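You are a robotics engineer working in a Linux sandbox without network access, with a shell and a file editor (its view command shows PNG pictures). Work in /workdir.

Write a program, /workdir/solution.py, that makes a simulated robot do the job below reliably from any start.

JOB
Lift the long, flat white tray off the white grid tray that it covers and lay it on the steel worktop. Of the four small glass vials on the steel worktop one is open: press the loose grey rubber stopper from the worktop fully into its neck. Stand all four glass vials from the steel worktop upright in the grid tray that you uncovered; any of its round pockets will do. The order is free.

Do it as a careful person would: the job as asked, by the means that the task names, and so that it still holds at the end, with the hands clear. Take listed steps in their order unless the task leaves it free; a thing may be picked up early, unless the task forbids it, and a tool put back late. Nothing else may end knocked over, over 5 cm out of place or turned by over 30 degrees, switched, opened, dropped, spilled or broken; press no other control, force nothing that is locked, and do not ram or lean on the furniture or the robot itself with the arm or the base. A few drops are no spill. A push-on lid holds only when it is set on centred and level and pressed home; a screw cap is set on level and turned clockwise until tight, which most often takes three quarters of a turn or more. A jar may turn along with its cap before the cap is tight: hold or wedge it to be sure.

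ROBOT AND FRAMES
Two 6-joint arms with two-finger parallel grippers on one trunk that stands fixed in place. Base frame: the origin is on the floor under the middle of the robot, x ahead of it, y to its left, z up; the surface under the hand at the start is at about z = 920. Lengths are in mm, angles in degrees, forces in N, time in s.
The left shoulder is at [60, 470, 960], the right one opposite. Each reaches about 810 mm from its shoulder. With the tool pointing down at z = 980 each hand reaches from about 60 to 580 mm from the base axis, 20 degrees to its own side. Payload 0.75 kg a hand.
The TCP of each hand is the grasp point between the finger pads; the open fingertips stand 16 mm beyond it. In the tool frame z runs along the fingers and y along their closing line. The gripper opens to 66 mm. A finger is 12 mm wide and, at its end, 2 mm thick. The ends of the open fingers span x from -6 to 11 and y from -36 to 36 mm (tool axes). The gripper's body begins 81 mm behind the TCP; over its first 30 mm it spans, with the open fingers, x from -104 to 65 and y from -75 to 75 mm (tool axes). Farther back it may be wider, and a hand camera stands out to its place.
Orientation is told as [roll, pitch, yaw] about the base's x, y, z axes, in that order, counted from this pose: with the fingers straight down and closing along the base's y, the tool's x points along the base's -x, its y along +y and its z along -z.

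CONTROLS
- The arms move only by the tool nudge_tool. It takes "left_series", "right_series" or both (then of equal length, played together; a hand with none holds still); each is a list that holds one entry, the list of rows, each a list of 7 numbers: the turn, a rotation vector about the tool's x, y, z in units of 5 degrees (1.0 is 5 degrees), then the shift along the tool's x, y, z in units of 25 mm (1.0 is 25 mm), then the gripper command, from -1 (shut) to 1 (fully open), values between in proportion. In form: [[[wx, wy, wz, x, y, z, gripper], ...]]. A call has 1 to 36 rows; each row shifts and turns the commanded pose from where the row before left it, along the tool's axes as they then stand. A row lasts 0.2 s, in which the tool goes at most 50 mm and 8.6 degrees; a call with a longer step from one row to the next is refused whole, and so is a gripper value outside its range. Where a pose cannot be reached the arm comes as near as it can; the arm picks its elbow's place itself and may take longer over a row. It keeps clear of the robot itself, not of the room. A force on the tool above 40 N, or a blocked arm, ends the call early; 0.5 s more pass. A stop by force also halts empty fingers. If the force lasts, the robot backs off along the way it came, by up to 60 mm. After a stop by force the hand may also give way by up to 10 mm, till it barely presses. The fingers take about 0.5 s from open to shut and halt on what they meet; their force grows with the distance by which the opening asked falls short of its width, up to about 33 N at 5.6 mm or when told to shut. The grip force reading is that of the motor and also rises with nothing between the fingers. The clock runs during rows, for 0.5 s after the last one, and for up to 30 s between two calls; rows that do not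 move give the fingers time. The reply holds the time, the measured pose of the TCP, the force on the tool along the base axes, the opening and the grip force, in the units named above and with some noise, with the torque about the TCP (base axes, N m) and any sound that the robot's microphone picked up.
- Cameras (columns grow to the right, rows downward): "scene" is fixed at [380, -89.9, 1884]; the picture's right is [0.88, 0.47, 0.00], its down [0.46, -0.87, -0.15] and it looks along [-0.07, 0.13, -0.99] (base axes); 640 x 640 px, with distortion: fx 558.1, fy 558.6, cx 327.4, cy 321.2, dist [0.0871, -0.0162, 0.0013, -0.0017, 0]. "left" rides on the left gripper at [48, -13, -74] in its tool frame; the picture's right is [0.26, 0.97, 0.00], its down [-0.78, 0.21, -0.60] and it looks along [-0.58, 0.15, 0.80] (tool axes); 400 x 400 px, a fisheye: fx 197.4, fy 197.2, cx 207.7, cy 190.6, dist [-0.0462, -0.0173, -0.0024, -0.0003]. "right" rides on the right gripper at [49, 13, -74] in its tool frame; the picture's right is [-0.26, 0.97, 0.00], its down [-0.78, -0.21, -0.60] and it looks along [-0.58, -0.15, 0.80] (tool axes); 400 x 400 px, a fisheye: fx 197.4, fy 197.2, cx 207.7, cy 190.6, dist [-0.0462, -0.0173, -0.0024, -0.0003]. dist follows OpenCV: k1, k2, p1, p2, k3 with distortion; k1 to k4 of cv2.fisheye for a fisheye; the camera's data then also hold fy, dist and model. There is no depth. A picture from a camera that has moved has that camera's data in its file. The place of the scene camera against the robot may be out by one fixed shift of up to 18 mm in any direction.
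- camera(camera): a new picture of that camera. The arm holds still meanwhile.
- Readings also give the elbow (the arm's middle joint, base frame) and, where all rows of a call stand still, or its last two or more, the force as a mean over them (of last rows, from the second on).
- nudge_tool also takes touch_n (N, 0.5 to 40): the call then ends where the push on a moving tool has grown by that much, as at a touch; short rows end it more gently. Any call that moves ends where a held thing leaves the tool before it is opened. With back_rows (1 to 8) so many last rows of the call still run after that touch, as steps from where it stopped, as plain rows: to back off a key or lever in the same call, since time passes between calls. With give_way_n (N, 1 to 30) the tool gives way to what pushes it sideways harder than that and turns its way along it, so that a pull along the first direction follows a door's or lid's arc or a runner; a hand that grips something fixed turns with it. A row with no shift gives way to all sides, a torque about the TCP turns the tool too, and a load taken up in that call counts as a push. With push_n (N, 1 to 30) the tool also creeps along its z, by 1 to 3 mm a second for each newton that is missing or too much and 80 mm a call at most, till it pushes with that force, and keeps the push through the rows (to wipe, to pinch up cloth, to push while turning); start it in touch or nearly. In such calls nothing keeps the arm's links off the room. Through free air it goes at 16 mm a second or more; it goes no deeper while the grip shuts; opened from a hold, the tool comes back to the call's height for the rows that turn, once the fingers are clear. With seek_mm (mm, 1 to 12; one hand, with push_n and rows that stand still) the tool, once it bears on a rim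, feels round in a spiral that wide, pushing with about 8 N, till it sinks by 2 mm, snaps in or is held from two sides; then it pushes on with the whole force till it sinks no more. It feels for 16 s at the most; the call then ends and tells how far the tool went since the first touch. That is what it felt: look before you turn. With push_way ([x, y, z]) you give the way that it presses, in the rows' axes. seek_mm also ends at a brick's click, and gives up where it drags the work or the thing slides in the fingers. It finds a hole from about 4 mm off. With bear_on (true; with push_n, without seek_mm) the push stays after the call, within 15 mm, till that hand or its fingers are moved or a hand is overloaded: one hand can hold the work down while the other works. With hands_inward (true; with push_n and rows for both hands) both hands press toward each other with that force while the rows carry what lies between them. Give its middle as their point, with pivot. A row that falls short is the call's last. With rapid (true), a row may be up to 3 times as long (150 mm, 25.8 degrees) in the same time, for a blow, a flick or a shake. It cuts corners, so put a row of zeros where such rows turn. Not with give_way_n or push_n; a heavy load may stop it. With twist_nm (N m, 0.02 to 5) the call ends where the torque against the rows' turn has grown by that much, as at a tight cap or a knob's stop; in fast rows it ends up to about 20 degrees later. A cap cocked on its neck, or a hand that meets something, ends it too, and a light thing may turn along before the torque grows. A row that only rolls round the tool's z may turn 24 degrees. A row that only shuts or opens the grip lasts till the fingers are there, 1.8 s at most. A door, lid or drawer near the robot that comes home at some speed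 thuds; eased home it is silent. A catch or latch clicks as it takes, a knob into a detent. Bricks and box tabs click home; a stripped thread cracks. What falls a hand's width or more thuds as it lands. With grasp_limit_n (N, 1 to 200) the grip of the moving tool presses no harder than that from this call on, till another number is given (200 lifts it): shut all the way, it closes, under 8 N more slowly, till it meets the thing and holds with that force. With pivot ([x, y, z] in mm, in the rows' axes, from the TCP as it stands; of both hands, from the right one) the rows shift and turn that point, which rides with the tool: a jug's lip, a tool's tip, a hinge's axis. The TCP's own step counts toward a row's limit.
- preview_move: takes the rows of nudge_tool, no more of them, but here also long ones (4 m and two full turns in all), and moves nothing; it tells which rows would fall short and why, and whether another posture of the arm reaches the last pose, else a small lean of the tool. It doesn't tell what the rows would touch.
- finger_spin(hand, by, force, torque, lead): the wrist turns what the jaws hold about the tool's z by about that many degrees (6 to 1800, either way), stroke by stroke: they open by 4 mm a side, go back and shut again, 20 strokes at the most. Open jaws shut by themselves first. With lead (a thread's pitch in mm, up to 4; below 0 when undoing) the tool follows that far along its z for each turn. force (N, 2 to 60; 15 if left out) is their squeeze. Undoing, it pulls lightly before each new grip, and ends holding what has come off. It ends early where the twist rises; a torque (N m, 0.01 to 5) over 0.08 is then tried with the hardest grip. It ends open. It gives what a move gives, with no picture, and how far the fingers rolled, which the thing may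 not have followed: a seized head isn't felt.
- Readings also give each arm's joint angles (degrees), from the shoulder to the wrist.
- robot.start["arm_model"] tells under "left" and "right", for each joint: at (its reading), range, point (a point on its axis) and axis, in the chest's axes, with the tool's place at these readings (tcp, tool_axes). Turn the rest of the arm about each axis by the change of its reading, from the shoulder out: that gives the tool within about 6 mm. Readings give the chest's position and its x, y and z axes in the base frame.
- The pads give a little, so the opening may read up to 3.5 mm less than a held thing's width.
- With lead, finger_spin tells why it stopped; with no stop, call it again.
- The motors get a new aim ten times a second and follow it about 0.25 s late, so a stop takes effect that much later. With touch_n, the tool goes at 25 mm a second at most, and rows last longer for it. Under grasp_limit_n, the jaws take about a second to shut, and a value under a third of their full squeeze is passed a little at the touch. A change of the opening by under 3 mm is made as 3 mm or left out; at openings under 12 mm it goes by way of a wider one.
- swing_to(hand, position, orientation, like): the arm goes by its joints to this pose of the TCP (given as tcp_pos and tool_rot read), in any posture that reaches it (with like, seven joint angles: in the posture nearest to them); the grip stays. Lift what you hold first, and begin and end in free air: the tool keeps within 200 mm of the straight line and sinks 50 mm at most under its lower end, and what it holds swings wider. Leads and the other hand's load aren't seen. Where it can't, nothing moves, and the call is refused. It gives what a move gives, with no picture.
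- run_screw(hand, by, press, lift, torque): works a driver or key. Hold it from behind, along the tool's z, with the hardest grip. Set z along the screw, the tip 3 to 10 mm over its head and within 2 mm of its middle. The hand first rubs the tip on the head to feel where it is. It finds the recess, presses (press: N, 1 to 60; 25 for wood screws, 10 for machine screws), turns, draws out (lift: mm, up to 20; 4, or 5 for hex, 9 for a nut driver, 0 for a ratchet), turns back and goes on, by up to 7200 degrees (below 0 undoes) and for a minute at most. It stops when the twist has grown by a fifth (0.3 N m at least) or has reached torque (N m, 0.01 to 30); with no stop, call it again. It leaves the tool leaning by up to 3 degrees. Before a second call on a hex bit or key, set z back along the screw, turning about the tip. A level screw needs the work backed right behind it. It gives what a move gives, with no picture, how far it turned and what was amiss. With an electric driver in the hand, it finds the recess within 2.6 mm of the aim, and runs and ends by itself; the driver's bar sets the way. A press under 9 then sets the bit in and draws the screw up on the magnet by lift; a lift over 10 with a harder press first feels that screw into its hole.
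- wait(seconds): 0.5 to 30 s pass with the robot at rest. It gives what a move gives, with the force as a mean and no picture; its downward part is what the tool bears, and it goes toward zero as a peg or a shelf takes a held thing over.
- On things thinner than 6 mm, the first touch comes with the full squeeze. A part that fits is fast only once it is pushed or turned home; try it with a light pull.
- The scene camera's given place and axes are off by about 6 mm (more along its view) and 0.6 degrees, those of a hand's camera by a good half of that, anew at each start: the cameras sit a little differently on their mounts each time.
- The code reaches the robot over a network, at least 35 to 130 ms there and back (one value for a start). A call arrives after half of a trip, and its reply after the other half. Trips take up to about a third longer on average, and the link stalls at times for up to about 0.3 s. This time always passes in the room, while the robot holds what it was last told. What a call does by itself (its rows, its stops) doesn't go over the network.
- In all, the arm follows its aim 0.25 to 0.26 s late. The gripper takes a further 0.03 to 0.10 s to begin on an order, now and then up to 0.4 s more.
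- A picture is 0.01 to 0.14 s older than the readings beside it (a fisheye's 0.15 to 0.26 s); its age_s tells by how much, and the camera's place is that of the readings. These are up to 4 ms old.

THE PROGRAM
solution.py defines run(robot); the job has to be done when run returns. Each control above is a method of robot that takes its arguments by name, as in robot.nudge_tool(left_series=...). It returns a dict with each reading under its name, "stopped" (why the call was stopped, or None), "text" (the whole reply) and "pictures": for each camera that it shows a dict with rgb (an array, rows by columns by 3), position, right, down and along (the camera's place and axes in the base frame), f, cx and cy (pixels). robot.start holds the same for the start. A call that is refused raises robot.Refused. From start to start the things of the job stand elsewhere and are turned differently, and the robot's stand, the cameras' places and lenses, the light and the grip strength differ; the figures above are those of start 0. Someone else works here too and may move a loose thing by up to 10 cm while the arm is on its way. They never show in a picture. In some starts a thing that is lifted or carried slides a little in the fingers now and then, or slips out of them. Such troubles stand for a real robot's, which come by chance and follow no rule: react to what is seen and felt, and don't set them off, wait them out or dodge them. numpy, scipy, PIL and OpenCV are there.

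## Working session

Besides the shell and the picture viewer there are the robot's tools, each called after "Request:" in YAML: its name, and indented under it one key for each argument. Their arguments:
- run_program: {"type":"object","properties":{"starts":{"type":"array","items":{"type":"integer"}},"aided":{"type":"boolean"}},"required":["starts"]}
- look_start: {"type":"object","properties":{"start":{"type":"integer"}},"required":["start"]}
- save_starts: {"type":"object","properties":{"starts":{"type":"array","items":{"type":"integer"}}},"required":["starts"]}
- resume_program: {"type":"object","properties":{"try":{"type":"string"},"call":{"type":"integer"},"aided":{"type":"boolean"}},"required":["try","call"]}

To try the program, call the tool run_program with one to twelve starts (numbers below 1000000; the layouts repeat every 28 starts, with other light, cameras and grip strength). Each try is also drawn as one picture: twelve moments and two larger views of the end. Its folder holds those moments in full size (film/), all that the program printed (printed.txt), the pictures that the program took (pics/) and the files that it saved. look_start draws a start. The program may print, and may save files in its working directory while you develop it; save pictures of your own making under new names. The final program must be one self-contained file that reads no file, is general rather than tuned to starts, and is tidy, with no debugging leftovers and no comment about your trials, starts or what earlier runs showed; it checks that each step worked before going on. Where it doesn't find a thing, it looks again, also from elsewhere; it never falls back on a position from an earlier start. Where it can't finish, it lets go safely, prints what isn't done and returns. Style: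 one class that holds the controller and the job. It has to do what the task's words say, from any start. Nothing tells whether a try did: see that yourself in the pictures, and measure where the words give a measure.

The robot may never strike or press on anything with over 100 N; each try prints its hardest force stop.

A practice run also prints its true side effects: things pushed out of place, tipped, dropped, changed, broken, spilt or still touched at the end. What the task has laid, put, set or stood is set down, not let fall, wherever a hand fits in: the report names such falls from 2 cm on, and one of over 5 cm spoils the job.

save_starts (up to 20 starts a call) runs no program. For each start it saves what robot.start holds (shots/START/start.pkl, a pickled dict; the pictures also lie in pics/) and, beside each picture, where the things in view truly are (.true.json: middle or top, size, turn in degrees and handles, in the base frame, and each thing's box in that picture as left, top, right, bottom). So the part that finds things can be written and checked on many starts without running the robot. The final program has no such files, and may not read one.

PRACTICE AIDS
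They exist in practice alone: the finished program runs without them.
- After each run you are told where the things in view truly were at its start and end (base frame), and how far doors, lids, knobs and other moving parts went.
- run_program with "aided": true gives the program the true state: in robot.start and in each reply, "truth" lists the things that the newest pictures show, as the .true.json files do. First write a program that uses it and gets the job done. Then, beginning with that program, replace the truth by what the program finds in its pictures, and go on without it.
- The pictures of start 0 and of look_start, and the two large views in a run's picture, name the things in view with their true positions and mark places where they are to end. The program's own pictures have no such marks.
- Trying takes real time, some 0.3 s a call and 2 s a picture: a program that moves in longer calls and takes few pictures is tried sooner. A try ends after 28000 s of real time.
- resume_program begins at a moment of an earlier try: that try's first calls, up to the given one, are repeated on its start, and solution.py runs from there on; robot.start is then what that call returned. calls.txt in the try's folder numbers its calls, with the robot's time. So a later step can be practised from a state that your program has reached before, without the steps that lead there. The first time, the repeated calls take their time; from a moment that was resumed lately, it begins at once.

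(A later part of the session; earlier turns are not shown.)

View /workdir/v/sc6.png

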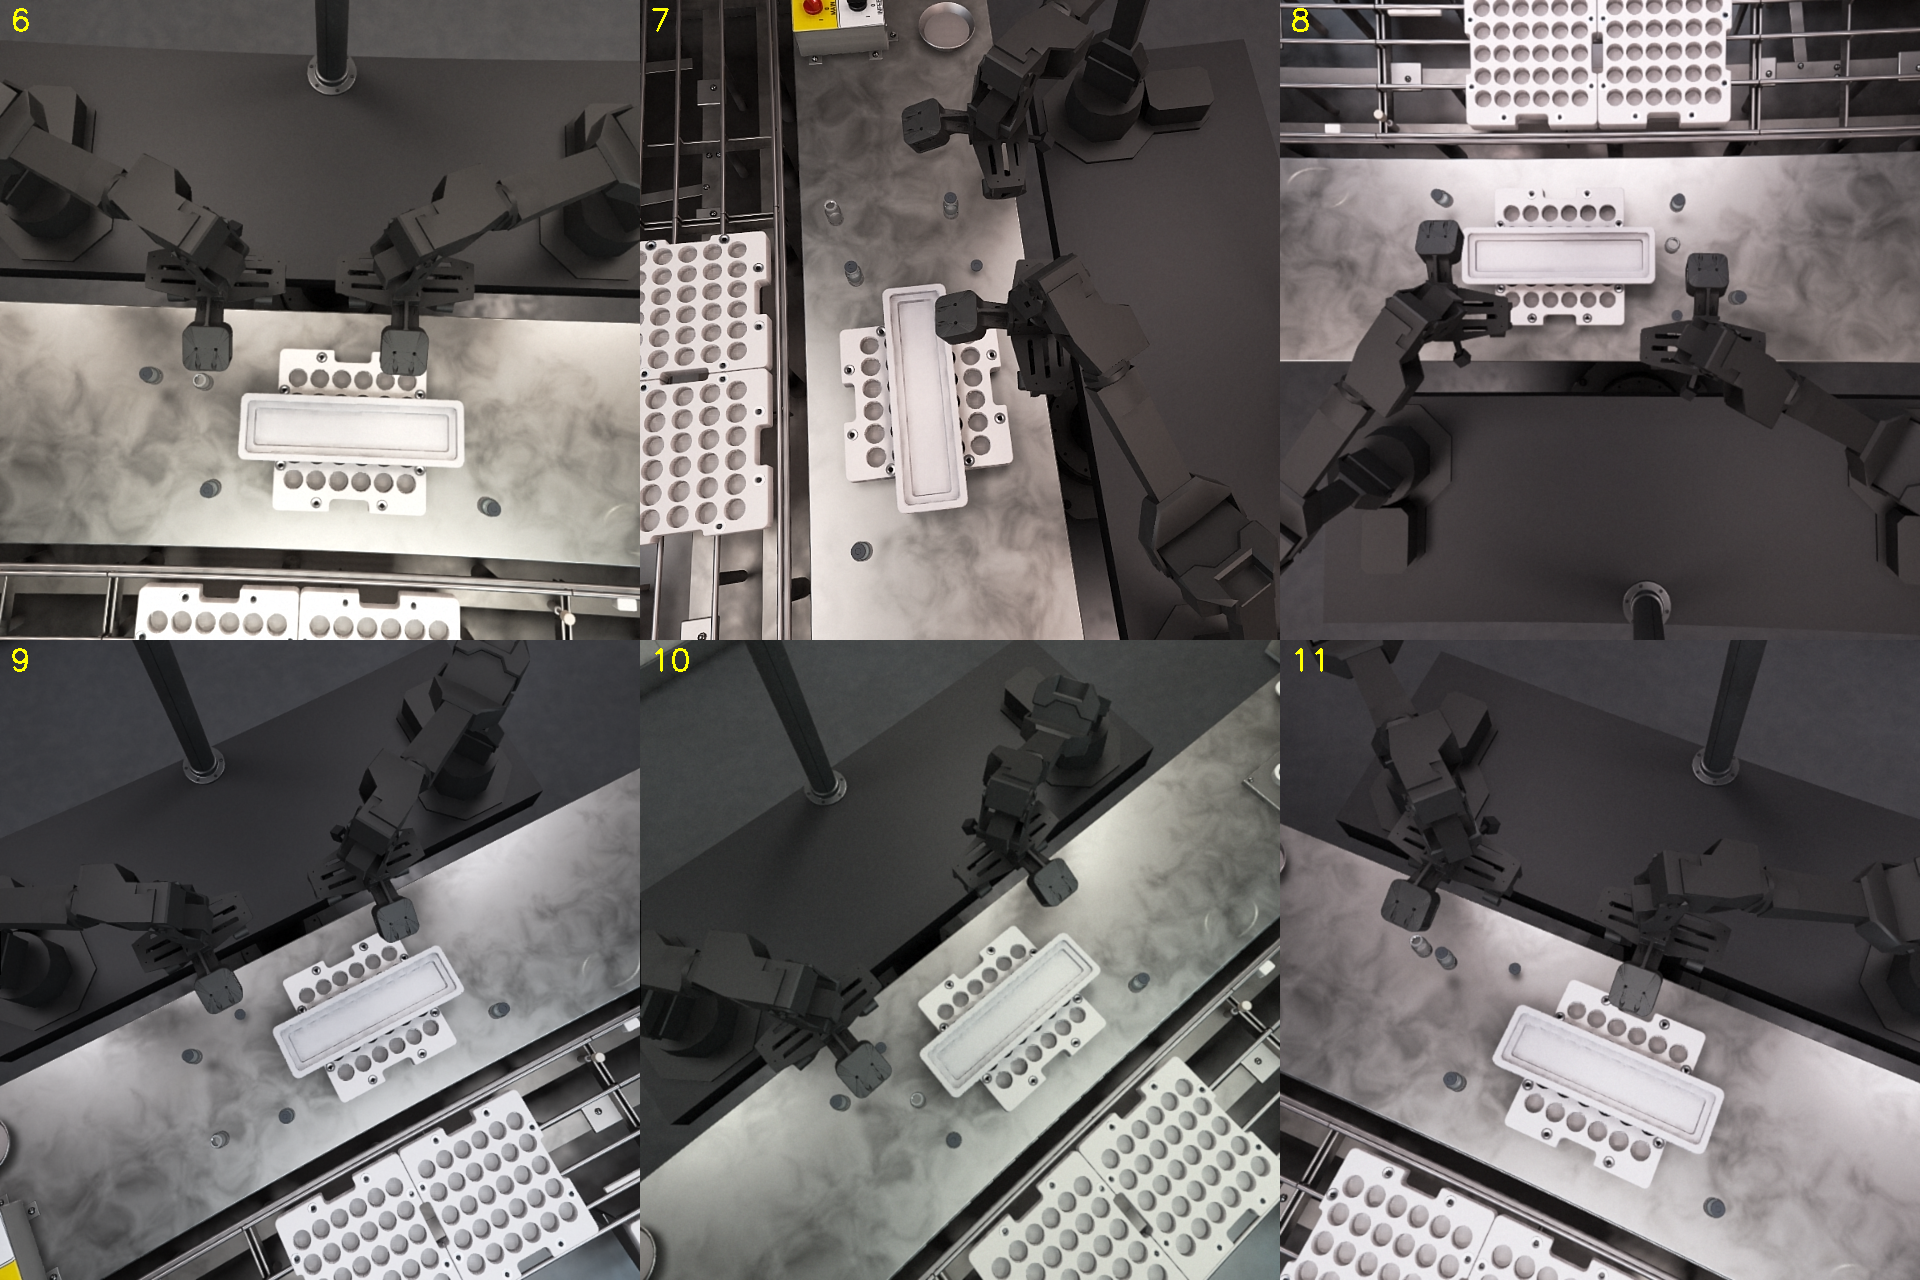

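View /workdir/v/sc12.png

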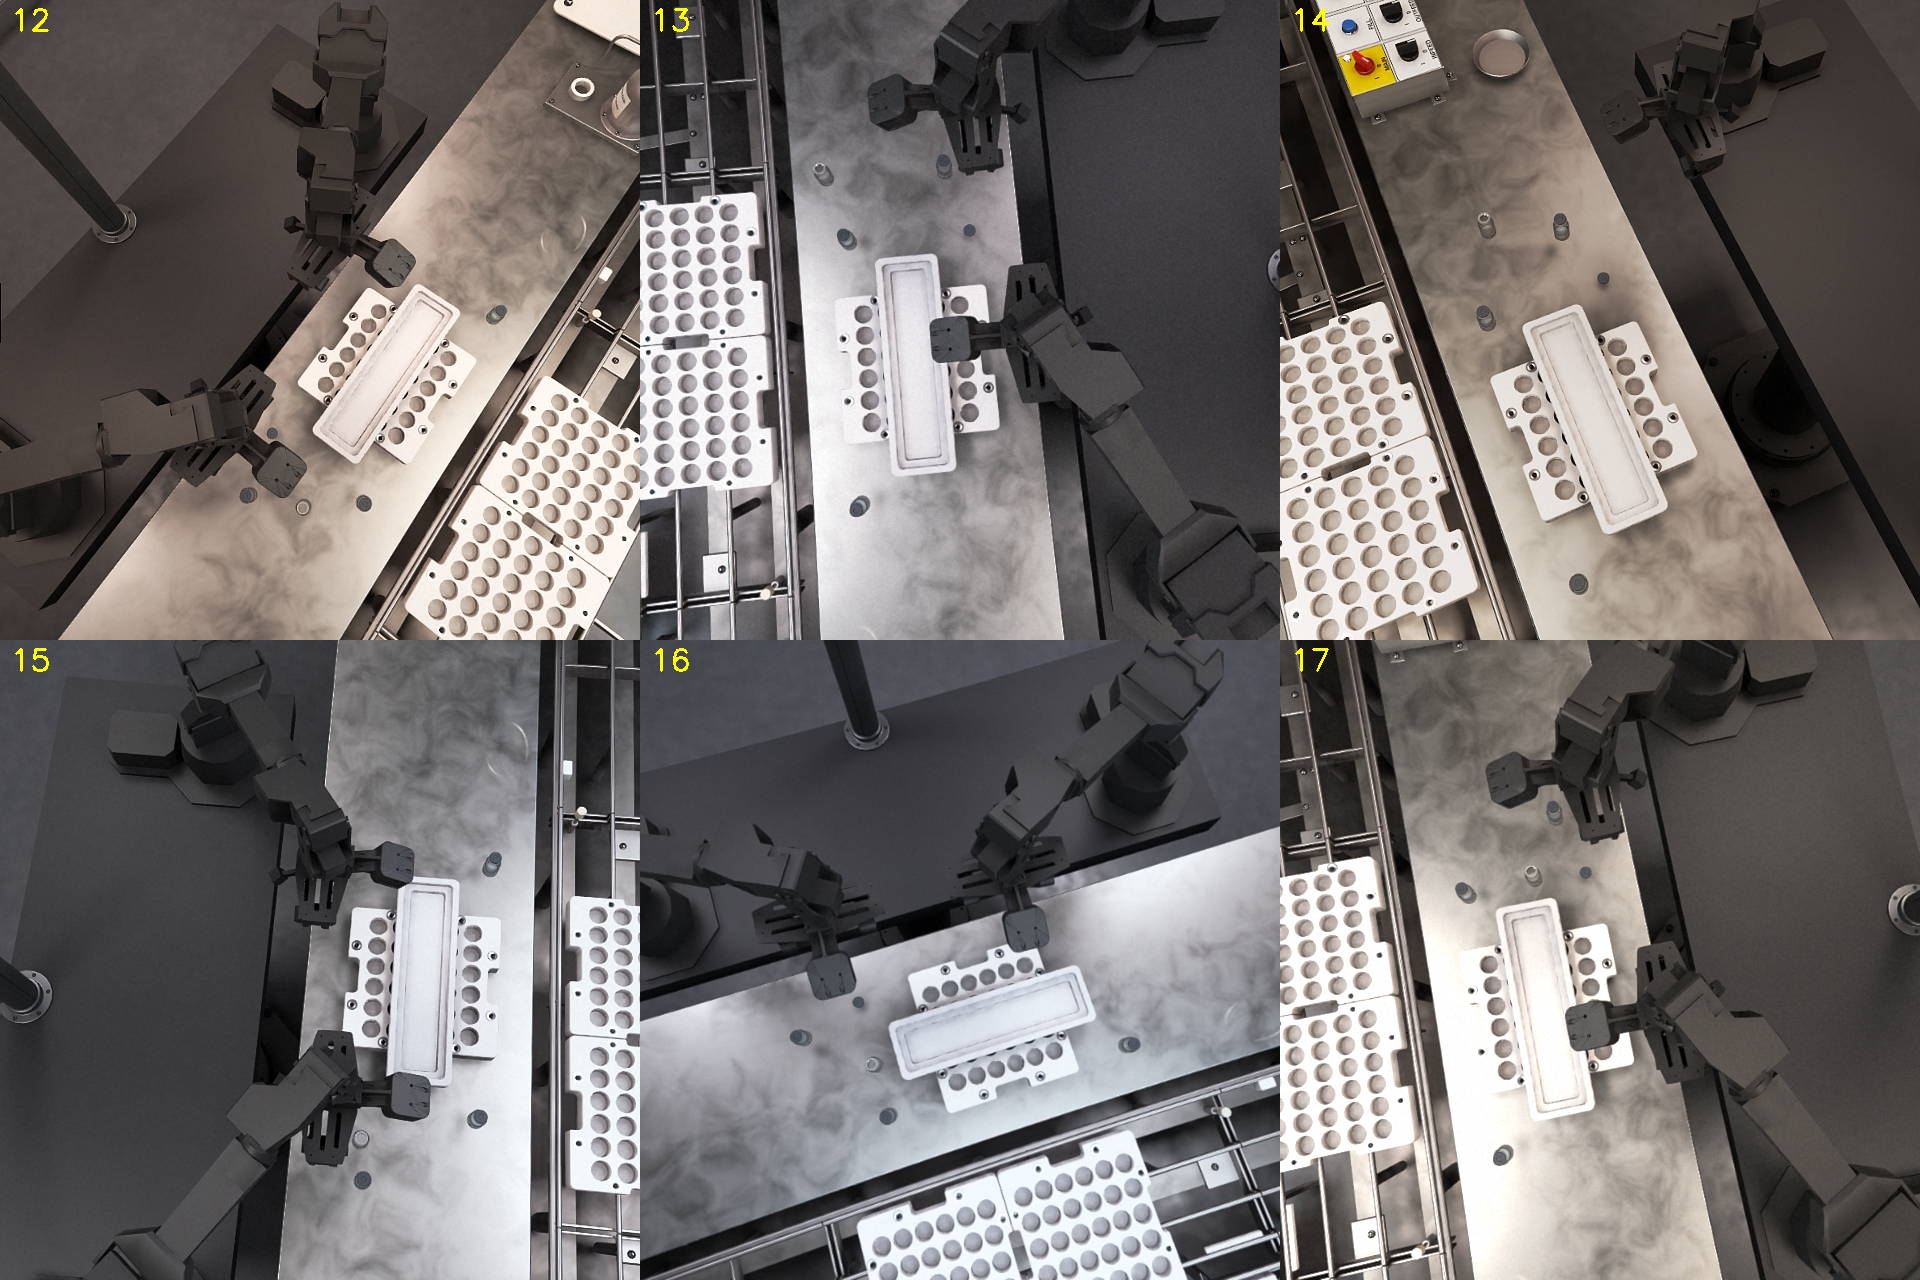

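```bash
cd /workdir; python3 -c "
import pickle,cv2,numpy as np
ims=[]
for i in [0,3]:
    s=pickle.load(open(f'shots/{i}/start.pkl','rb'))
    ims.append(np.hstack([cv2.resize(s['pictures'][c]['rgb'][:,:,::-1],None,fx=2,fy=2,interpolation=cv2.INTER_CUBIC) for c in ['left','right']]))
cv2.imwrite('v/a.png',np.vstack(ims))
"
```

```text
(no output)
```

View /workdir/v/a.png

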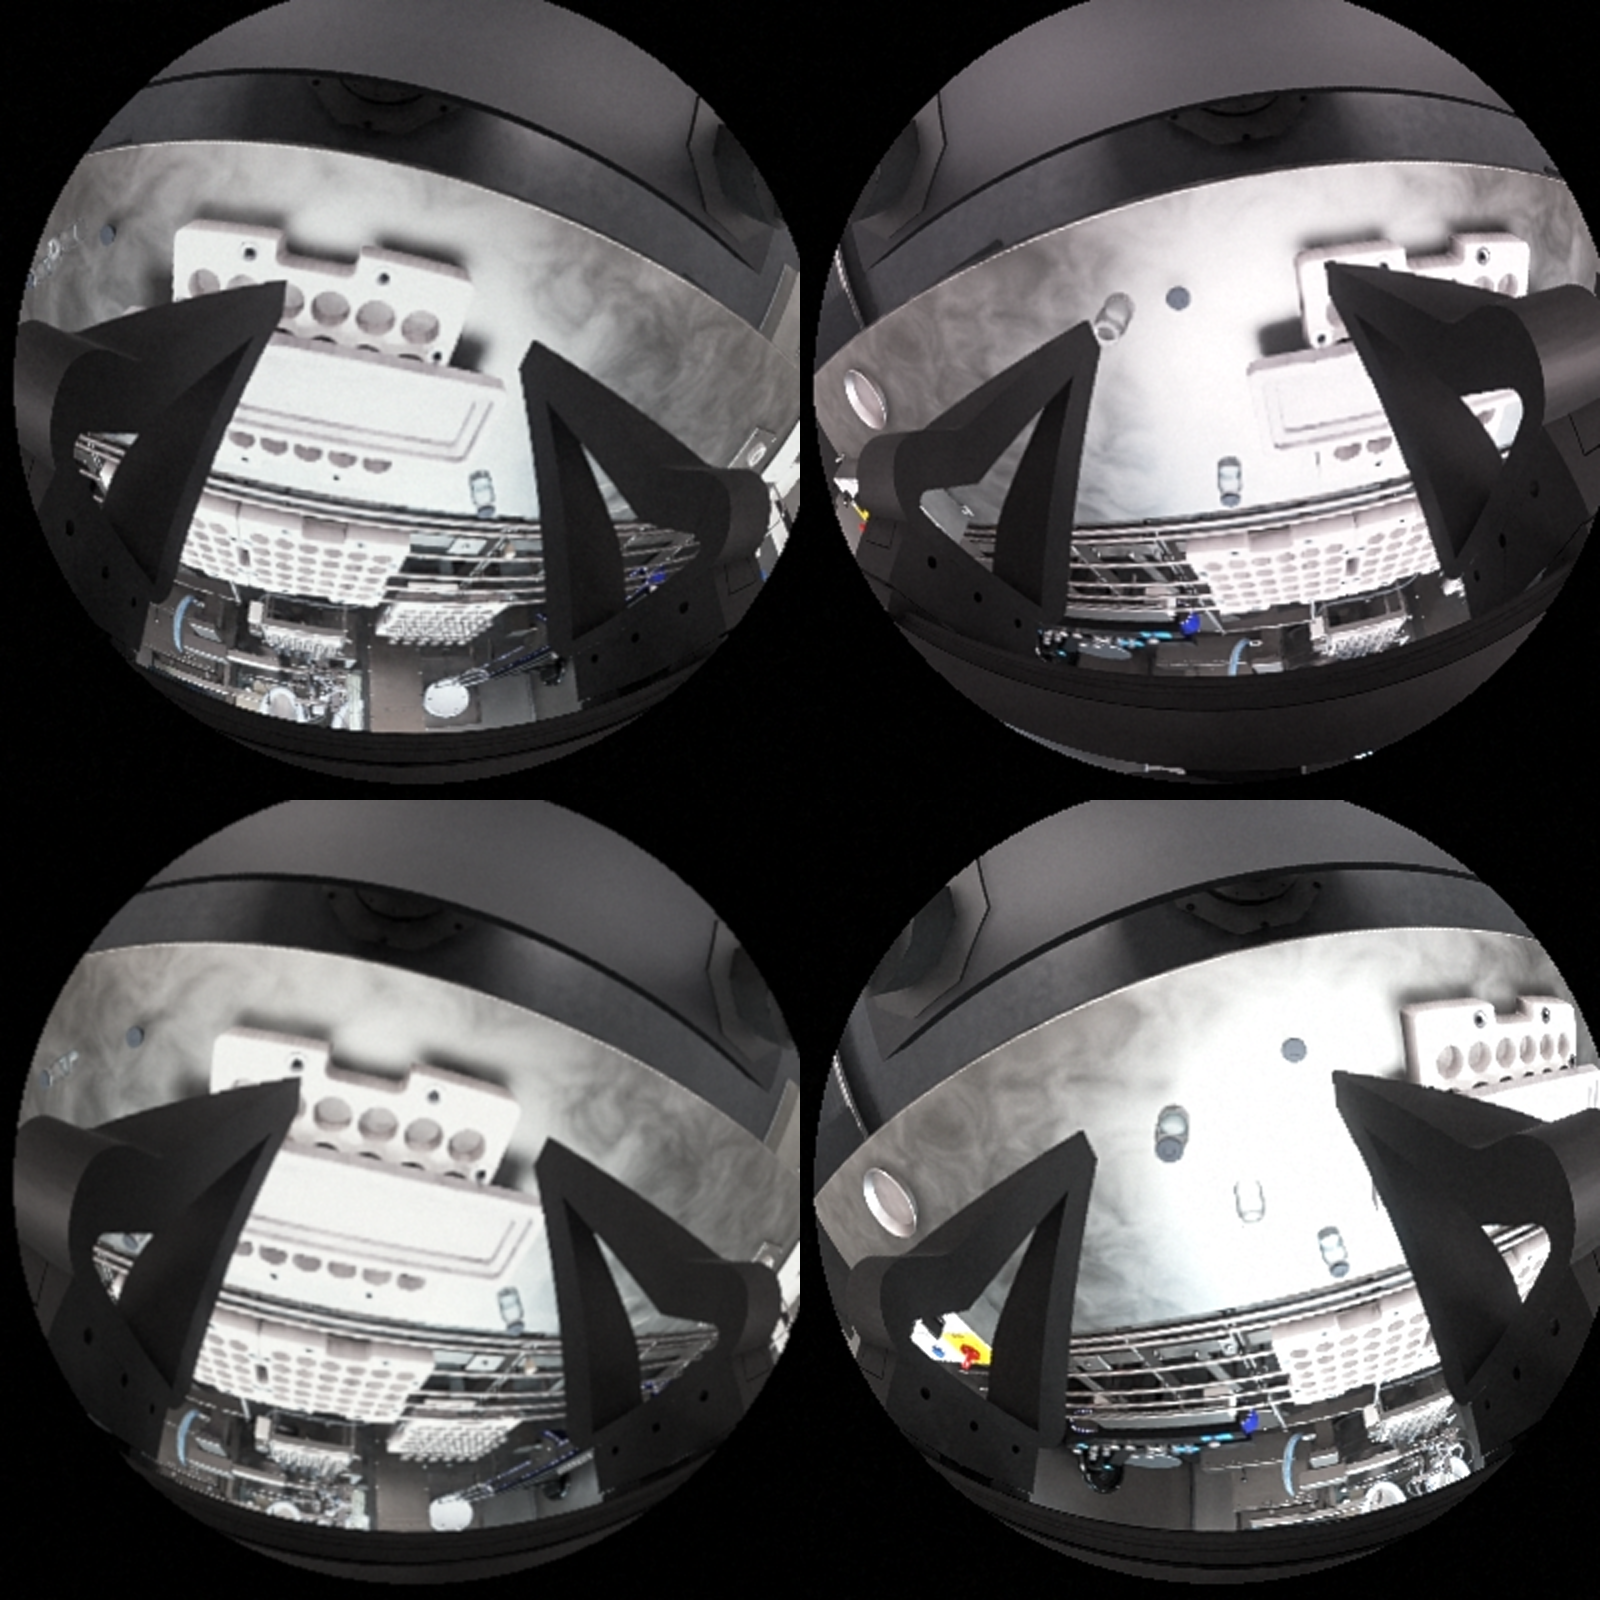

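```bash
cd /workdir; mkdir -p dev; cat > dev/base.py <<'E'
import pickle, time
import numpy as np
from scipy.spatial.transform import Rotation as Rot
R0=np.diag([-1.,1,-1])
def rpy(r,p,y): return Rot.from_euler('xyz',[r,p,y],degrees=True).as_matrix()@R0
class X:
    def __init__(s,robot):
        s.r=robot; s.last=robot.start; s.log=[('start',{},robot.start)]; s.g={'left':1.,'right':1.}
        s.cmd={h:s.pose(h) for h in s.g}
    def pose(s,h): return np.array(s.last[h+'_tcp_pos'],float), rpy(*s.last[h+'_tool_rot'])
    def call(s,name,**k):
        t=time.time()
        o=getattr(s.r,name)(**k)
        s.log.append((name,k,o))
        if 'left_tcp_pos' in o: s.last=o
        s.dt=time.time()-t
        return o
    def rows(s,p0,Ra,p1,Rb,g,step=40,hold=0):
        rv=Rot.from_matrix(Ra.T@Rb).as_rotvec()
        n=int(max(1,np.ceil(np.linalg.norm(p1-p0)/step),np.ceil(np.degrees(np.linalg.norm(rv))/7)))
        out=[];R=Ra
        for i in range(n):
            out.append([*(np.degrees(rv)/n/5),*(R.T@(p1-p0)/n/25),g])
            R=R@Rot.from_rotvec(rv/n).as_matrix()
        out+=[[0]*6+[g]]*hold
        return [[float(x) for x in r] for r in out]
    def show(s,h,tag=''):
        o=s.last
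        print(len(s.log)-1,tag,'t',o['time_s'],o[h+'_tcp_pos'],o[h+'_tool_rot'],'F',o[h+'_wrist_force'],'w',o[h+'_gripper_width'],o[h+'_gripper_force'],o['stopped'],'%.1fs'%s.dt)
    def go(s,h,p,R=None,g=None,frm='meas',step=40,hold=0,**k):
        if g is not None: s.g[h]=g
        p0,Ra=s.pose(h) if frm=='meas' else s.cmd[h]
        if R is None: R=s.cmd[h][1]
        p=np.array(p,float)
        o=s.call('nudge_tool',**{h+'_series':[s.rows(p0,Ra,p,R,s.g[h],step,hold)]},**k)
        s.cmd[h]=(p,R)
        s.show(h,f'go {h} {np.round(p,1)}')
        return o
    def cam(s,c): 
        o=s.call('camera',camera=c); print(len(s.log)-1,'cam',c); return o['pictures'][c]
    def save(s,n='log.pkl'):
        pickle.dump([(a,b,dict(c)) for a,b,c in s.log],open(n,'wb'))
E
cat dev/base.py > solution.py; cat >> solution.py <<'E'
def run(robot):
    x=X(robot)
    try:
        print([a for a in dir(robot) if not a.startswith('_')])
        o=x.go('left',[250,400,1120],rpy(0,0,0))
        print(o['text']); print(o.keys(), o['pictures'].keys())
        h='right'
        x.go(h,[330,-150,1050],rpy(0,0,0))
        for i in range(3):
            x.call('nudge_tool',right_series=[[[0,0,0,0,0,0,1]]]); x.show(h,'zero')
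        for i in range(6):
            x.call('nudge_tool',right_series=[[[0,0,0,0,0.04,0,1]]]); x.show(h,'+y1')
        for i in range(6):
            x.call('nudge_tool',right_series=[[[0,0,0,0,-0.04,0,1]]]); x.show(h,'-y1')
        for i in range(6):
            x.call('nudge_tool',right_series=[[[0,0,0,0.04,0,0,1]]]); x.show(h,'-x1')
        for i in range(6):
            x.call('nudge_tool',right_series=[[[0,0,0,-0.04,0,0,1]]]); x.show(h,'+x1')
        for i in range(6):
            x.call('nudge_tool',right_series=[[[0,0,0,0,0,-0.04,1]]]); x.show(h,'+z1')
        for i in range(6):
            x.call('nudge_tool',right_series=[[[0,0,0,0,0,0.04,1]]]); x.show(h,'-z1')
        x.call('wait',seconds=2); x.show(h,'wait')
        o=x.call('camera',camera='right'); print(o['text'],o.keys())
        x.go(h,[335,-150,1000]); x.cam(h)
        x.go(h,[430,-100,1010]); x.cam(h)
        x.go(h,[385,50,1010]); x.cam(h)
        x.go(h,[385,50,1080]); x.cam(h)
        x.go(h,[520,-150,1010]); x.cam(h)
        x.go(h,[440,-212,1010]); x.cam(h)
        x.go(h,[440,-212,1010],g=-1,hold=3); x.cam(h)
        x.go(h,[440,-212,1010],g=-0.3,hold=3); x.cam(h)
        x.cam('scene')
    finally:
        x.save()
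E
```

```text
(no output)
```

Request:
run_program:
  starts: [3]
  aided: true

```text
start 3: the program ran to its end; ended at 48 s after 60 calls; force stops 0; side effects: none; picture: runs/003_start3/film.png
truly, at the start (base frame, mm): flat white tray middle [430.0, 50.0, 957.0], turned -90.0 degrees; steel worktop top [426.0, 197.0, 920.0], turned -90.0 degrees; glass vial middle [440.0, -212.0, 944.0], turned 170.0 degrees; side grid tray middle [430.0, 50.0, 934.0], turned -90.0 degrees; stoppered vial middle [530.0, 250.0, 944.0], turned -90.0 degrees; stoppered vial middle [520.0, -150.0, 944.0], turned -90.0 degrees; stoppered vial middle [360.0, -250.0, 944.0], turned -90.0 degrees; rubber stopper middle [360.0, -250.0, 966.0], turned -90.0 degrees; rubber stopper middle [330.0, -150.0, 925.0], turned -90.0 degrees; rubber stopper middle [520.0, -150.0, 966.0], turned -90.0 degrees; rubber stopper middle [530.0, 250.0, 966.0], turned -90.0 degrees
truly, at the end (base frame, mm): flat white tray middle [430.0, 50.0, 957.0], turned -90.0 degrees; steel worktop top [426.0, 197.0, 920.0], turned -90.0 degrees; glass vial middle [440.0, -212.0, 944.0], turned 170.0 degrees; side grid tray middle [430.0, 50.0, 934.0], turned -90.0 degrees; stoppered vial middle [530.0, 250.0, 944.0], turned -90.0 degrees; stoppered vial middle [520.0, -150.0, 944.0], turned -90.0 degrees; stoppered vial middle [360.0, -250.0, 944.0], turned -90.0 degrees; rubber stopper middle [360.0, -250.0, 966.0], turned -90.0 degrees; rubber stopper middle [520.0, -150.0, 966.0], turned -90.0 degrees; rubber stopper middle [330.0, -150.0, 925.0], turned -90.0 degrees; central grid tray middle [766.0, -126.0, 934.0], turned -90.0 degrees; rubber stopper middle [530.0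, 250.0, 966.0], turned -90.0 degrees; infeed switch middle [478.0, -625.0, 991.0], turned to 0.0 degrees (shut 0.0, open 60.0); main switch middle [552.0, -625.0, 991.0], turned to 60.0 degrees (shut 0.0, open 60.0)
truly, parts that move: main switch turns from 0 (shut) to 60 (open) degrees: 60 at the start, 60 to 60 on the way, 60 at the end; infeed switch turns from 0 (shut) to 60 (open) degrees: 0 at the start, 0 to 0 on the way, 0 at the end
2s
29 +x1 t 25.2 [328.3, -150.2, 1045.3] [-0.6, 0.5, 0.1] F [-6.9, -6.5, -7.5] w 66.0 0.1 None 0.2s
30 +z1 t 26.0 [328.9, -150.2, 1046.6] [-0.5, 0.4, 0.1] F [-7.7, -7.8, -6.8] w 66.0 0.1 None 0.3s
31 +z1 t 26.8 [328.8, -150.4, 1048.0] [-0.5, 0.4, 0.1] F [-6.9, -7.8, -8.2] w 66.0 0.1 None 0.3s
32 +z1 t 27.6 [328.9, -150.4, 1048.5] [-0.5, 0.4, 0.1] F [-6.9, -7.3, -8.2] w 66.0 0.0 None 0.3s
33 +z1 t 28.4 [329.3, -150.3, 1050.0] [-0.4, 0.4, 0.1] F [-7.0, -8.5, -7.5] w 66.0 0.1 None 0.5s
34 +z1 t 29.2 [329.1, -150.1, 1051.1] [-0.4, 0.3, 0.1] F [-7.7, -8.1, -6.8] w 66.0 0.1 None 0.3s
35 +z1 t 30.0 [329.3, -150.2, 1051.9] [-0.4, 0.3, 0.1] F [-7.3, -9.4, -8.3] w 66.0 0.0 None 0.3s
36 -z1 t 30.8 [329.4, -150.1, 1052.1] [-0.4, 0.3, 0.1] F [-4.0, -4.6, -4.1] w 66.0 0.0 None 0.3s
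37 -z1 t 31.6 [329.5, -150.1, 1052.2] [-0.4, 0.3, 0.1] F [-1.7, -0.8, -0.3] w 66.0 0.1 None 0.2s
38 -z1 t 32.4 [329.5, -150.0, 1052.2] [-0.4, 0.3, 0.1] F [-1.5, -1.4, -0.9] w 66.0 0.1 None 0.2s
39 -z1 t 33.2 [330.0, -149.2, 1052.3] [-0.2, 0.1, 0.1] F [2.0, 2.2, 3.2] w 66.0 0.0 None 0.2s
40 -z1 t 34.0 [330.2, -148.9, 1052.1] [-0.1, 0.1, 0.1] F [4.5, 6.1, 6.1] w 66.0 0.0 None 0.4s
41 -z1 t 34.8 [330.2, -148.9, 1051.5] [-0.1, 0.1, 0.1] F [5.0, 6.4, 6.3] w 66.0 0.0 None 0.2s
42 wait t 37.4 [330.4, -149.3, 1050.8] [-0.1, 0.1, 0.1] F [3.3, 5.1, 4.3] w 66.0 0.0 None 0.7s
taken dict_keys(['stopped', 'text', 'taken', 'truth', 'pictures'])
44 go right [ 335. -150. 1000.] t 38.5 [336.6, -150.6, 1006.4] [0.5, -0.4, 0.0] F [0.6, 2.4, 5.2] w 66.0 0.1 None 0.3s
45 cam right
46 go right [ 430. -100. 1010.] t 39.8 [428.2, -101.8, 1004.2] [-0.2, 0.1, -0.3] F [-16.5, -17.0, -7.5] w 66.0 0.1 None 0.4s
47 cam right
48 go right [ 385.   50. 1010.] t 41.0 [414.2, -46.2, 1006.2] [-0.2, 0.2, 0.1] F [-3.7, -7.2, 0.8] w 66.0 0.1 None 0.3s
49 cam right
50 go right [ 385.   50. 1080.] t 41.9 [413.9, -45.8, 1006.0] [-0.2, 0.2, 0.0] F [0.2, -0.7, 2.3] w 66.0 0.1 None 0.2s
51 cam right
52 go right [ 520. -150. 1010.] t 43.4 [487.5, -121.4, 1008.9] [0.0, 0.2, -0.1] F [-7.2, -4.6, -0.3] w 66.0 0.1 None 0.4s
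53 cam right
54 go right [ 440. -212. 1010.] t 44.9 [442.3, -210.9, 999.1] [-0.7, 1.3, -0.1] F [17.2, 12.1, 3.9] w 66.0 0.0 None 0.4s
55 cam right
56 go right [ 440. -212. 1010.] t 46.4 [439.4, -214.1, 1008.8] [0.0, 0.0, -0.1] F [16.7, 12.9, 4.4] w 0.0 24.4 None 0.4s
57 cam right
58 go right [ 440. -212. 1010.] t 47.9 [439.5, -214.4, 1009.0] [0.0, 0.0, 0.3] F [7.8, 5.7, -1.3] w 23.1 0.1 None 0.4s
59 cam right
60 cam scene
```

```bash
cd /workdir; ls runs/003_start3 runs/003_start3/pics | head -40; head -70 runs/003_start3/printed.txt; python3 -c "
import pickle
L=pickle.load(open('runs/003_start3/log.pkl','rb'))
for i in [48,50,52]: print(L[i][2]['text'])
"
```

```text
runs/003_start3:
calls.txt
film
film.png
log.pkl
pics
printed.txt
solution.py

runs/003_start3/pics:
000_left.json
000_left.png
000_right.json
000_right.png
000_scene.json
000_scene.png
049_right.json
049_right.png
052_right.json
052_right.png
054_right.json
054_right.png
056_right.json
056_right.png
058_right.json
058_right.png
060_right.json
060_right.png
063_right.json
063_right.png
065_right.json
065_right.png
067_right.json
067_right.png
068_scene.json
068_scene.png
['Refused', 'start']
1 go left [ 250.  400. 1120.] t 2.4 [257.6, 399.6, 1117.1] [-0.6, 0.3, -0.2] F [10.1, -3.8, 7.4] w 66.0 0.1 None 0.7s
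time_s: 2.4
left_tcp_pos: [257.6, 399.6, 1117.1]
left_tool_rot: [-0.6, 0.3, -0.2]
left_wrist_force: [10.1, -3.8, 7.4]
left_wrist_torque: [-0.06, -0.44, 0.03]
left_gripper_width: 66.0
left_gripper_force: 0.1
left_joint angles: [19.0, -27.0, 0.0, 105.0, 0.7, 102.1, 18.9]
left_elbow: [-19.1, 496.9, 1254.0]
right_tcp_pos: [290.5, -203.0, 1120.3]
right_tool_rot: [-0.4, 0.4, 0.1]
right_wrist_force: [0.9, 1.3, 1.3]
right_wrist_torque: [-0.02, 0.05, 0.0]
right_gripper_width: 66.0
right_gripper_force: 0.1
right_joint angles: [49.2, 0.3, 0.0, 78.1, 0.0, 102.2, 49.1]
right_elbow: [100.2, -423.9, 1259.9]
left joints allow a turn about the tool's z of: [190.0, -150.0]
chest position: [0.1, -0.1, 960.1]
chest axes: [[1.0, 0.0, 0.0], [0.0, 1.0, 0.0], [0.0, 0.0, 1.0]]
dict_keys(['stopped', 'text', 'time_s', 'left_tcp_pos', 'left_tool_rot', 'left_wrist_force', 'left_wrist_torque', 'left_gripper_width', 'left_gripper_force', 'left_joint angles', 'left_elbow', 'right_tcp_pos', 'right_tool_rot', 'right_wrist_force', 'right_wrist_torque', 'right_gripper_width', 'right_gripper_force', 'right_joint angles', 'right_elbow', "left joints allow a turn about the tool's z of", 'chest position', 'chest axes', 'truth', 'pictures']) dict_keys([])
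2 go right [ 330. -150. 1050.] t 3.6 [329.1, -153.4, 1053.6] [-0.2, 0.1, 0.2] F [-10.0, -12.8, -6.2] w 66.0 0.0 None 0.4s
3 zero t 4.4 [329.5, -152.7, 1053.0] [-0.1, 0.1, 0.2] F [-9.5, -13.0, -5.6] w 66.0 0.1 None 0.2s
4 zero t 5.2 [329.6, -152.5, 1053.1] [-0.1, 0.1, 0.2] F [-8.5, -11.4, -4.9] w 66.0 0.0 None 0.3s
5 zero t 6.0 [329.7, -152.3, 1053.2] [-0.1, 0.1, 0.2] F [-7.8, -10.7, -4.8] w 66.0 0.1 None 0.5s
6 +y1 t 6.8 [328.9, -150.9, 1052.3] [-0.1, 0.1, 0.2] F [-9.3, -12.6, -5.1] w 66.0 0.1 None 0.2s
7 +y1 t 7.6 [329.0, -150.7, 1052.4] [-0.1, 0.1, 0.2] F [-9.3, -11.5, -5.5] w 66.0 0.0 None 0.3s
8 +y1 t 8.4 [329.3, -149.7, 1051.6] [-0.2, 0.1, 0.2] F [-10.2, -13.3, -5.7] w 66.0 0.1 None 0.3s
9 +y1 t 9.2 [329.0, -148.7, 1051.8] [-0.1, 0.1, 0.2] F [-9.9, -13.1, -5.8] w 66.0 0.1 None 0.2s
10 +y1 t 10.0 [329.1, -147.7, 1052.5] [0.0, 0.0, 0.2] F [-10.0, -13.9, -7.7] w 66.0 0.0 None 0.2s
11 +y1 t 10.8 [328.1, -146.7, 1052.5] [0.1, -0.1, 0.1] F [-8.6, -12.4, -7.1] w 66.0 0.0 None 0.2s
12 -y1 t 11.6 [328.5, -146.6, 1052.1] [0.0, 0.0, 0.1] F [-5.6, -9.5, -3.5] w 66.0 0.0 None 0.4s
13 -y1 t 12.4 [328.5, -146.5, 1052.1] [0.0, 0.0, 0.1] F [-2.1, -2.2, 0.2] w 66.0 0.1 None 0.2s
14 -y1 t 13.2 [329.1, -147.0, 1051.9] [0.0, 0.0, 0.1] F [0.9, 2.8, 4.3] w 66.0 0.0 None 0.2s
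15 -y1 t 14.0 [329.3, -147.5, 1051.2] [-0.1, 0.0, 0.1] F [3.9, 6.5, 6.9] w 66.0 0.0 None 0.2s
16 -y1 t 14.8 [329.1, -148.0, 1050.1] [-0.2, 0.1, 0.1] F [5.7, 7.6, 6.5] w 66.0 0.1 None 0.2s
17 -y1 t 15.6 [329.5, -148.4, 1049.9] [-0.2, 0.2, 0.1] F [5.4, 7.1, 6.1] w 66.0 0.0 None 0.2s
18 -x1 t 16.4 [329.5, -148.6, 1049.1] [-0.2, 0.2, 0.1] F [5.6, 7.5, 6.5] w 66.0 0.0 None 0.2s
19 -x1 t 17.2 [329.4, -148.6, 1048.9] [-0.3, 0.2, 0.1] F [6.3, 7.2, 5.9] w 66.0 0.1 None 0.4s
20 -x1 t 18.0 [328.3, -149.5, 1047.0] [-0.5, 0.4, 0.1] F [8.5, 10.0, 6.9] w 66.0 0.1 None 0.2s
21 -x1 t 18.8 [327.3, -149.3, 1045.5] [-0.7, 0.5, 0.2] F [9.7, 10.3, 6.5] w 66.0 0.1 None 0.2s
22 -x1 t 19.6 [326.6, -148.9, 1044.3] [-0.7, 0.6, 0.1] F [7.3, 7.2, 2.2] w 66.0 0.1 None 0.2s
23 -x1 t 20.4 [326.5, -148.9, 1044.3] [-0.7, 0.6, 0.1] F [6.8, 7.2, 3.2] w 66.0 0.2 None 0.2s
24 +x1 t 21.2 [326.4, -148.9, 1044.3] [-0.7, 0.6, 0.2] F [5.9, 6.5, 3.2] w 66.0 0.1 None 0.2s
25 +x1 t 22.0 [326.4, -148.9, 1044.3] [-0.7, 0.6, 0.2] F [1.2, 0.7, -1.6] w 66.0 0.1 None 0.2s
26 +x1 t 22.8 [326.5, -149.0, 1044.5] [-0.7, 0.6, 0.1] F [-2.0, -1.6, -4.7] w 66.0 0.0 None 0.5s
27 +x1 t 23.6 [327.2, -149.7, 1044.6] [-0.7, 0.5, 0.1] F [2.2, 3.9, 1.2] w 66.0 0.0 None 0.2s
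28 +x1 t 24.4 [327.8, -150.0, 1045.0] [-0.6, 0.5, 0.1] F [-6.9, -7.0, -7.4] w 66.0 0.0 None 0.2s
29 +x1 t 25.2 [328.3, -150.2, 1045.3] [-0.6, 0.5, 0.1] F [-6.9, -6.5, -7.5] w 66.0 0.1 None 0.2s
30 +z1 t 26.0 [328.9, -150.2, 1046.6] [-0.5, 0.4, 0.1] F [-7.7, -7.8, -6.8] w 66.0 0.1 None 0.3s
31 +z1 t 26.8 [328.8, -150.4, 1048.0] [-0.5, 0.4, 0.1] F [-6.9, -7.8, -8.2] w 66.0 0.1 None 0.3s
32 +z1 t 27.6 [328.9, -150.4, 1048.5] [-0.5, 0.4, 0.1] F [-6.9, -7.3, -8.2] w 66.0 0.0 None 0.3s
33 +z1 t 28.4 [329.3, -150.3, 1050.0] [-0.4, 0.4, 0.1] F [-7.0, -8.5, -7.5] w 66.0 0.1 None 0.5s
34 +z1 t 29.2 [329.1, -150.1, 1051.1] [-0.4, 0.3, 0.1] F [-7.7, -8.1, -6.8] w 66.0 0.1 None 0.3s
35 +z1 t 30.0 [329.3, -150.2, 1051.9] [-0.4, 0.3, 0.1] F [-7.3, -9.4, -8.3] w 66.0 0.0 None 0.3s
36 -z1 t 30.8 [329.4, -150.1, 1052.1] [-0.4, 0.3, 0.1] F [-4.0, -4.6, -4.1] w 66.0 0.0 None 0.3s
37 -z1 t 31.6 [329.5, -150.1, 1052.2] [-0.4, 0.3, 0.1] F [-1.7, -0.8, -0.3] w 66.0 0.1 None 0.2s
38 -z1 t 32.4 [329.5, -150.0, 1052.2] [-0.4, 0.3, 0.1] F [-1.5, -1.4, -0.9] w 66.0 0.1 None 0.2s
39 -z1 t 33.2 [330.0, -149.2, 1052.3] [-0.2, 0.1, 0.1] F [2.0, 2.2, 3.2] w 66.0 0.0 None 0.2s
40 -z1 t 34.0 [330.2, -148.9, 1052.1] [-0.1, 0.1, 0.1] F [4.5, 6.1, 6.1] w 66.0 0.0 None 0.4s
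41 -z1 t 34.8 [330.2, -148.9, 1051.5] [-0.1, 0.1, 0.1] F [5.0, 6.4, 6.3] w 66.0 0.0 None 0.2s
42 wait t 37.4 [330.4, -149.3, 1050.8] [-0.1, 0.1, 0.1] F [3.3, 5.1, 4.3] w 66.0 0.0 None 0.7s
taken dict_keys(['stopped', 'text', 'taken', 'truth', 'pictures'])
44 go right [ 335. -150. 1000.] t 38.5 [336.6, -150.6, 1006.4] [0.5, -0.4, 0.0] F [0.6, 2.4, 5.2] w 66.0 0.1 None 0.3s
45 cam right
46 go right [ 430. -100. 1010.] t 39.8 [428.2, -101.8, 1004.2] [-0.2, 0.1, -0.3] F [-16.5, -17.0, -7.5] w 66.0 0.1 None 0.4s
47 cam right
48 go right [ 385.   50. 1010.] t 41.0 [414.2, -46.2, 1006.2] [-0.2, 0.2, 0.1] F [-3.7, -7.2, 0.8] w 66.0 0.1 None 0.3s
time_s: 41.0
left_tcp_pos: [254.8, 402.0, 1116.7]
left_tool_rot: [-0.7, 0.5, 0.0]
left_wrist_force: [2.4, -1.9, 1.4]
left_wrist_torque: [-0.01, -0.07, 0.04]
left_gripper_width: 66.0
left_gripper_force: 0.1
left_joint angles: [18.5, -27.6, 0.0, 105.5, 0.9, 102.4, 18.7]
left_elbow: [-22.2, 496.9, 1252.9]
right_tcp_pos: [414.2, -46.2, 1006.2]
right_tool_rot: [-0.2, 0.2, 0.1]
right_wrist_force: [-3.7, -7.2, 0.8]
right_wrist_torque: [0.14, -0.2, 0.02]
right_gripper_width: 66.0
right_gripper_force: 0.1
right_joint angles: [50.1, 53.7, 0.0, 13.6, 0.1, 113.1, 50.0]
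right_elbow: [237.8, -258.0, 1090.0]
right hand out of reach, approached as far as the arm can: row 2 (row 2: the arm is stretched; short by 23.0 mm and 0.0 degrees)
right joints allow a turn about the tool's z of: [120.0, -220.0]
chest position: [0.1, -0.1, 960.1]
chest axes: [[1.0, 0.0, 0.0], [0.0, 1.0, 0.0], [0.0, 0.0, 1.0]]
time_s: 41.9
left_tcp_pos: [254.8, 402.0, 1116.7]
left_tool_rot: [-0.7, 0.5, 0.0]
left_wrist_force: [2.9, -1.2, 1.2]
left_wrist_torque: [0.0, -0.05, 0.05]
left_gripper_width: 66.0
left_gripper_force: 0.0
left_joint angles: [18.5, -27.6, 0.0, 105.5, 0.9, 102.4, 18.7]
left_elbow: [-22.2, 496.9, 1252.9]
right_tcp_pos: [413.9, -45.8, 1006.0]
right_tool_rot: [-0.2, 0.2, 0.0]
right_wrist_force: [0.2, -0.7, 2.3]
right_wrist_torque: [-0.22, 0.11, 0.0]
right_gripper_width: 66.0
right_gripper_force: 0.1
right_joint angles: [50.1, 54.1, 0.0, 12.7, 0.1, 113.5, 50.1]
right_elbow: [238.0, -257.0, 1088.1]
right hand out of reach, approached as far as the arm can: row 1 (row 1: the arm is stretched; short by 30.0 mm and 0.0 degrees)
right joints allow a turn about the tool's z of: [120.0, -220.0]
chest position: [0.1, -0.1, 960.1]
chest axes: [[1.0, 0.0, 0.0], [0.0, 1.0, 0.0], [0.0, 0.0, 1.0]]
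time_s: 43.4
left_tcp_pos: [254.8, 402.0, 1116.8]
left_tool_rot: [-0.7, 0.5, 0.0]
left_wrist_force: [2.0, -0.6, 1.6]
left_wrist_torque: [0.02, 0.01, 0.05]
left_gripper_width: 66.0
left_gripper_force: 0.0
left_joint angles: [18.5, -27.6, 0.0, 105.5, 0.9, 102.4, 18.6]
left_elbow: [-22.2, 496.9, 1252.9]
right_tcp_pos: [487.5, -121.4, 1008.9]
right_tool_rot: [0.0, 0.2, -0.1]
right_wrist_force: [-7.2, -4.6, -0.3]
right_wrist_torque: [0.14, -0.29, -0.06]
right_gripper_width: 66.0
right_gripper_force: 0.1
right_joint angles: [39.2, 53.3, 0.0, 13.7, 0.1, 113.2, 39.3]
right_elbow: [274.0, -295.9, 1091.0]
right hand out of reach, approached as far as the arm can: row 4 (row 4: the arm is stretched; short by 36.0 mm and 0.0 degrees)
right joints allow a turn about the tool's z of: [130.0, -210.0]
chest position: [0.1, -0.1, 960.1]
chest axes: [[1.0, 0.0, 0.0], [0.0, 1.0, 0.0], [0.0, 0.0, 1.0]]
```

```bash
cd /workdir; cat > dev/mont.py <<'E'
import sys,pickle,cv2,numpy as np
def mont(ims,cols,out,scale=1):
    ims=[cv2.resize(i,None,fx=scale,fy=scale,interpolation=cv2.INTER_CUBIC) if scale!=1 else i for i in ims]
    H=max(i.shape[0] for i in ims);W=max(i.shape[1] for i in ims)
    ims=[cv2.copyMakeBorder(i,0,H-i.shape[0],0,W-i.shape[1],0) for i in ims]
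    while len(ims)%cols: ims.append(np.zeros_like(ims[0]))
    cv2.imwrite(out,np.vstack([np.hstack(ims[i:i+cols]) for i in range(0,len(ims),cols)]))
if __name__=='__main__':
    L=pickle.load(open(sys.argv[1]+'/log.pkl','rb'))
    cols=int(sys.argv[2]); sc=float(sys.argv[3]); crop=None
    ims=[]
    for a in sys.argv[4:]:
        if ':' in a: crop=[int(v) for v in a.split(':')]; continue
        for c,p in L[int(a)][2]['pictures'].items():
            im=p['rgb'][:,:,::-1].copy()
            if crop: im=im[crop[1]:crop[3],crop[0]:crop[2]].copy()
            im=cv2.resize(im,None,fx=sc,fy=sc,interpolation=cv2.INTER_CUBIC)
            cv2.putText(im,a,(5,20),0,0.6,(0,255,255),2); ims.append(im)
    mont(ims,cols,'v/a.png')
E
python3 dev/mont.py runs/003_start3 3 2 50:50:350:330 45 47 49 55 57 59
```

```text
(no output)
```

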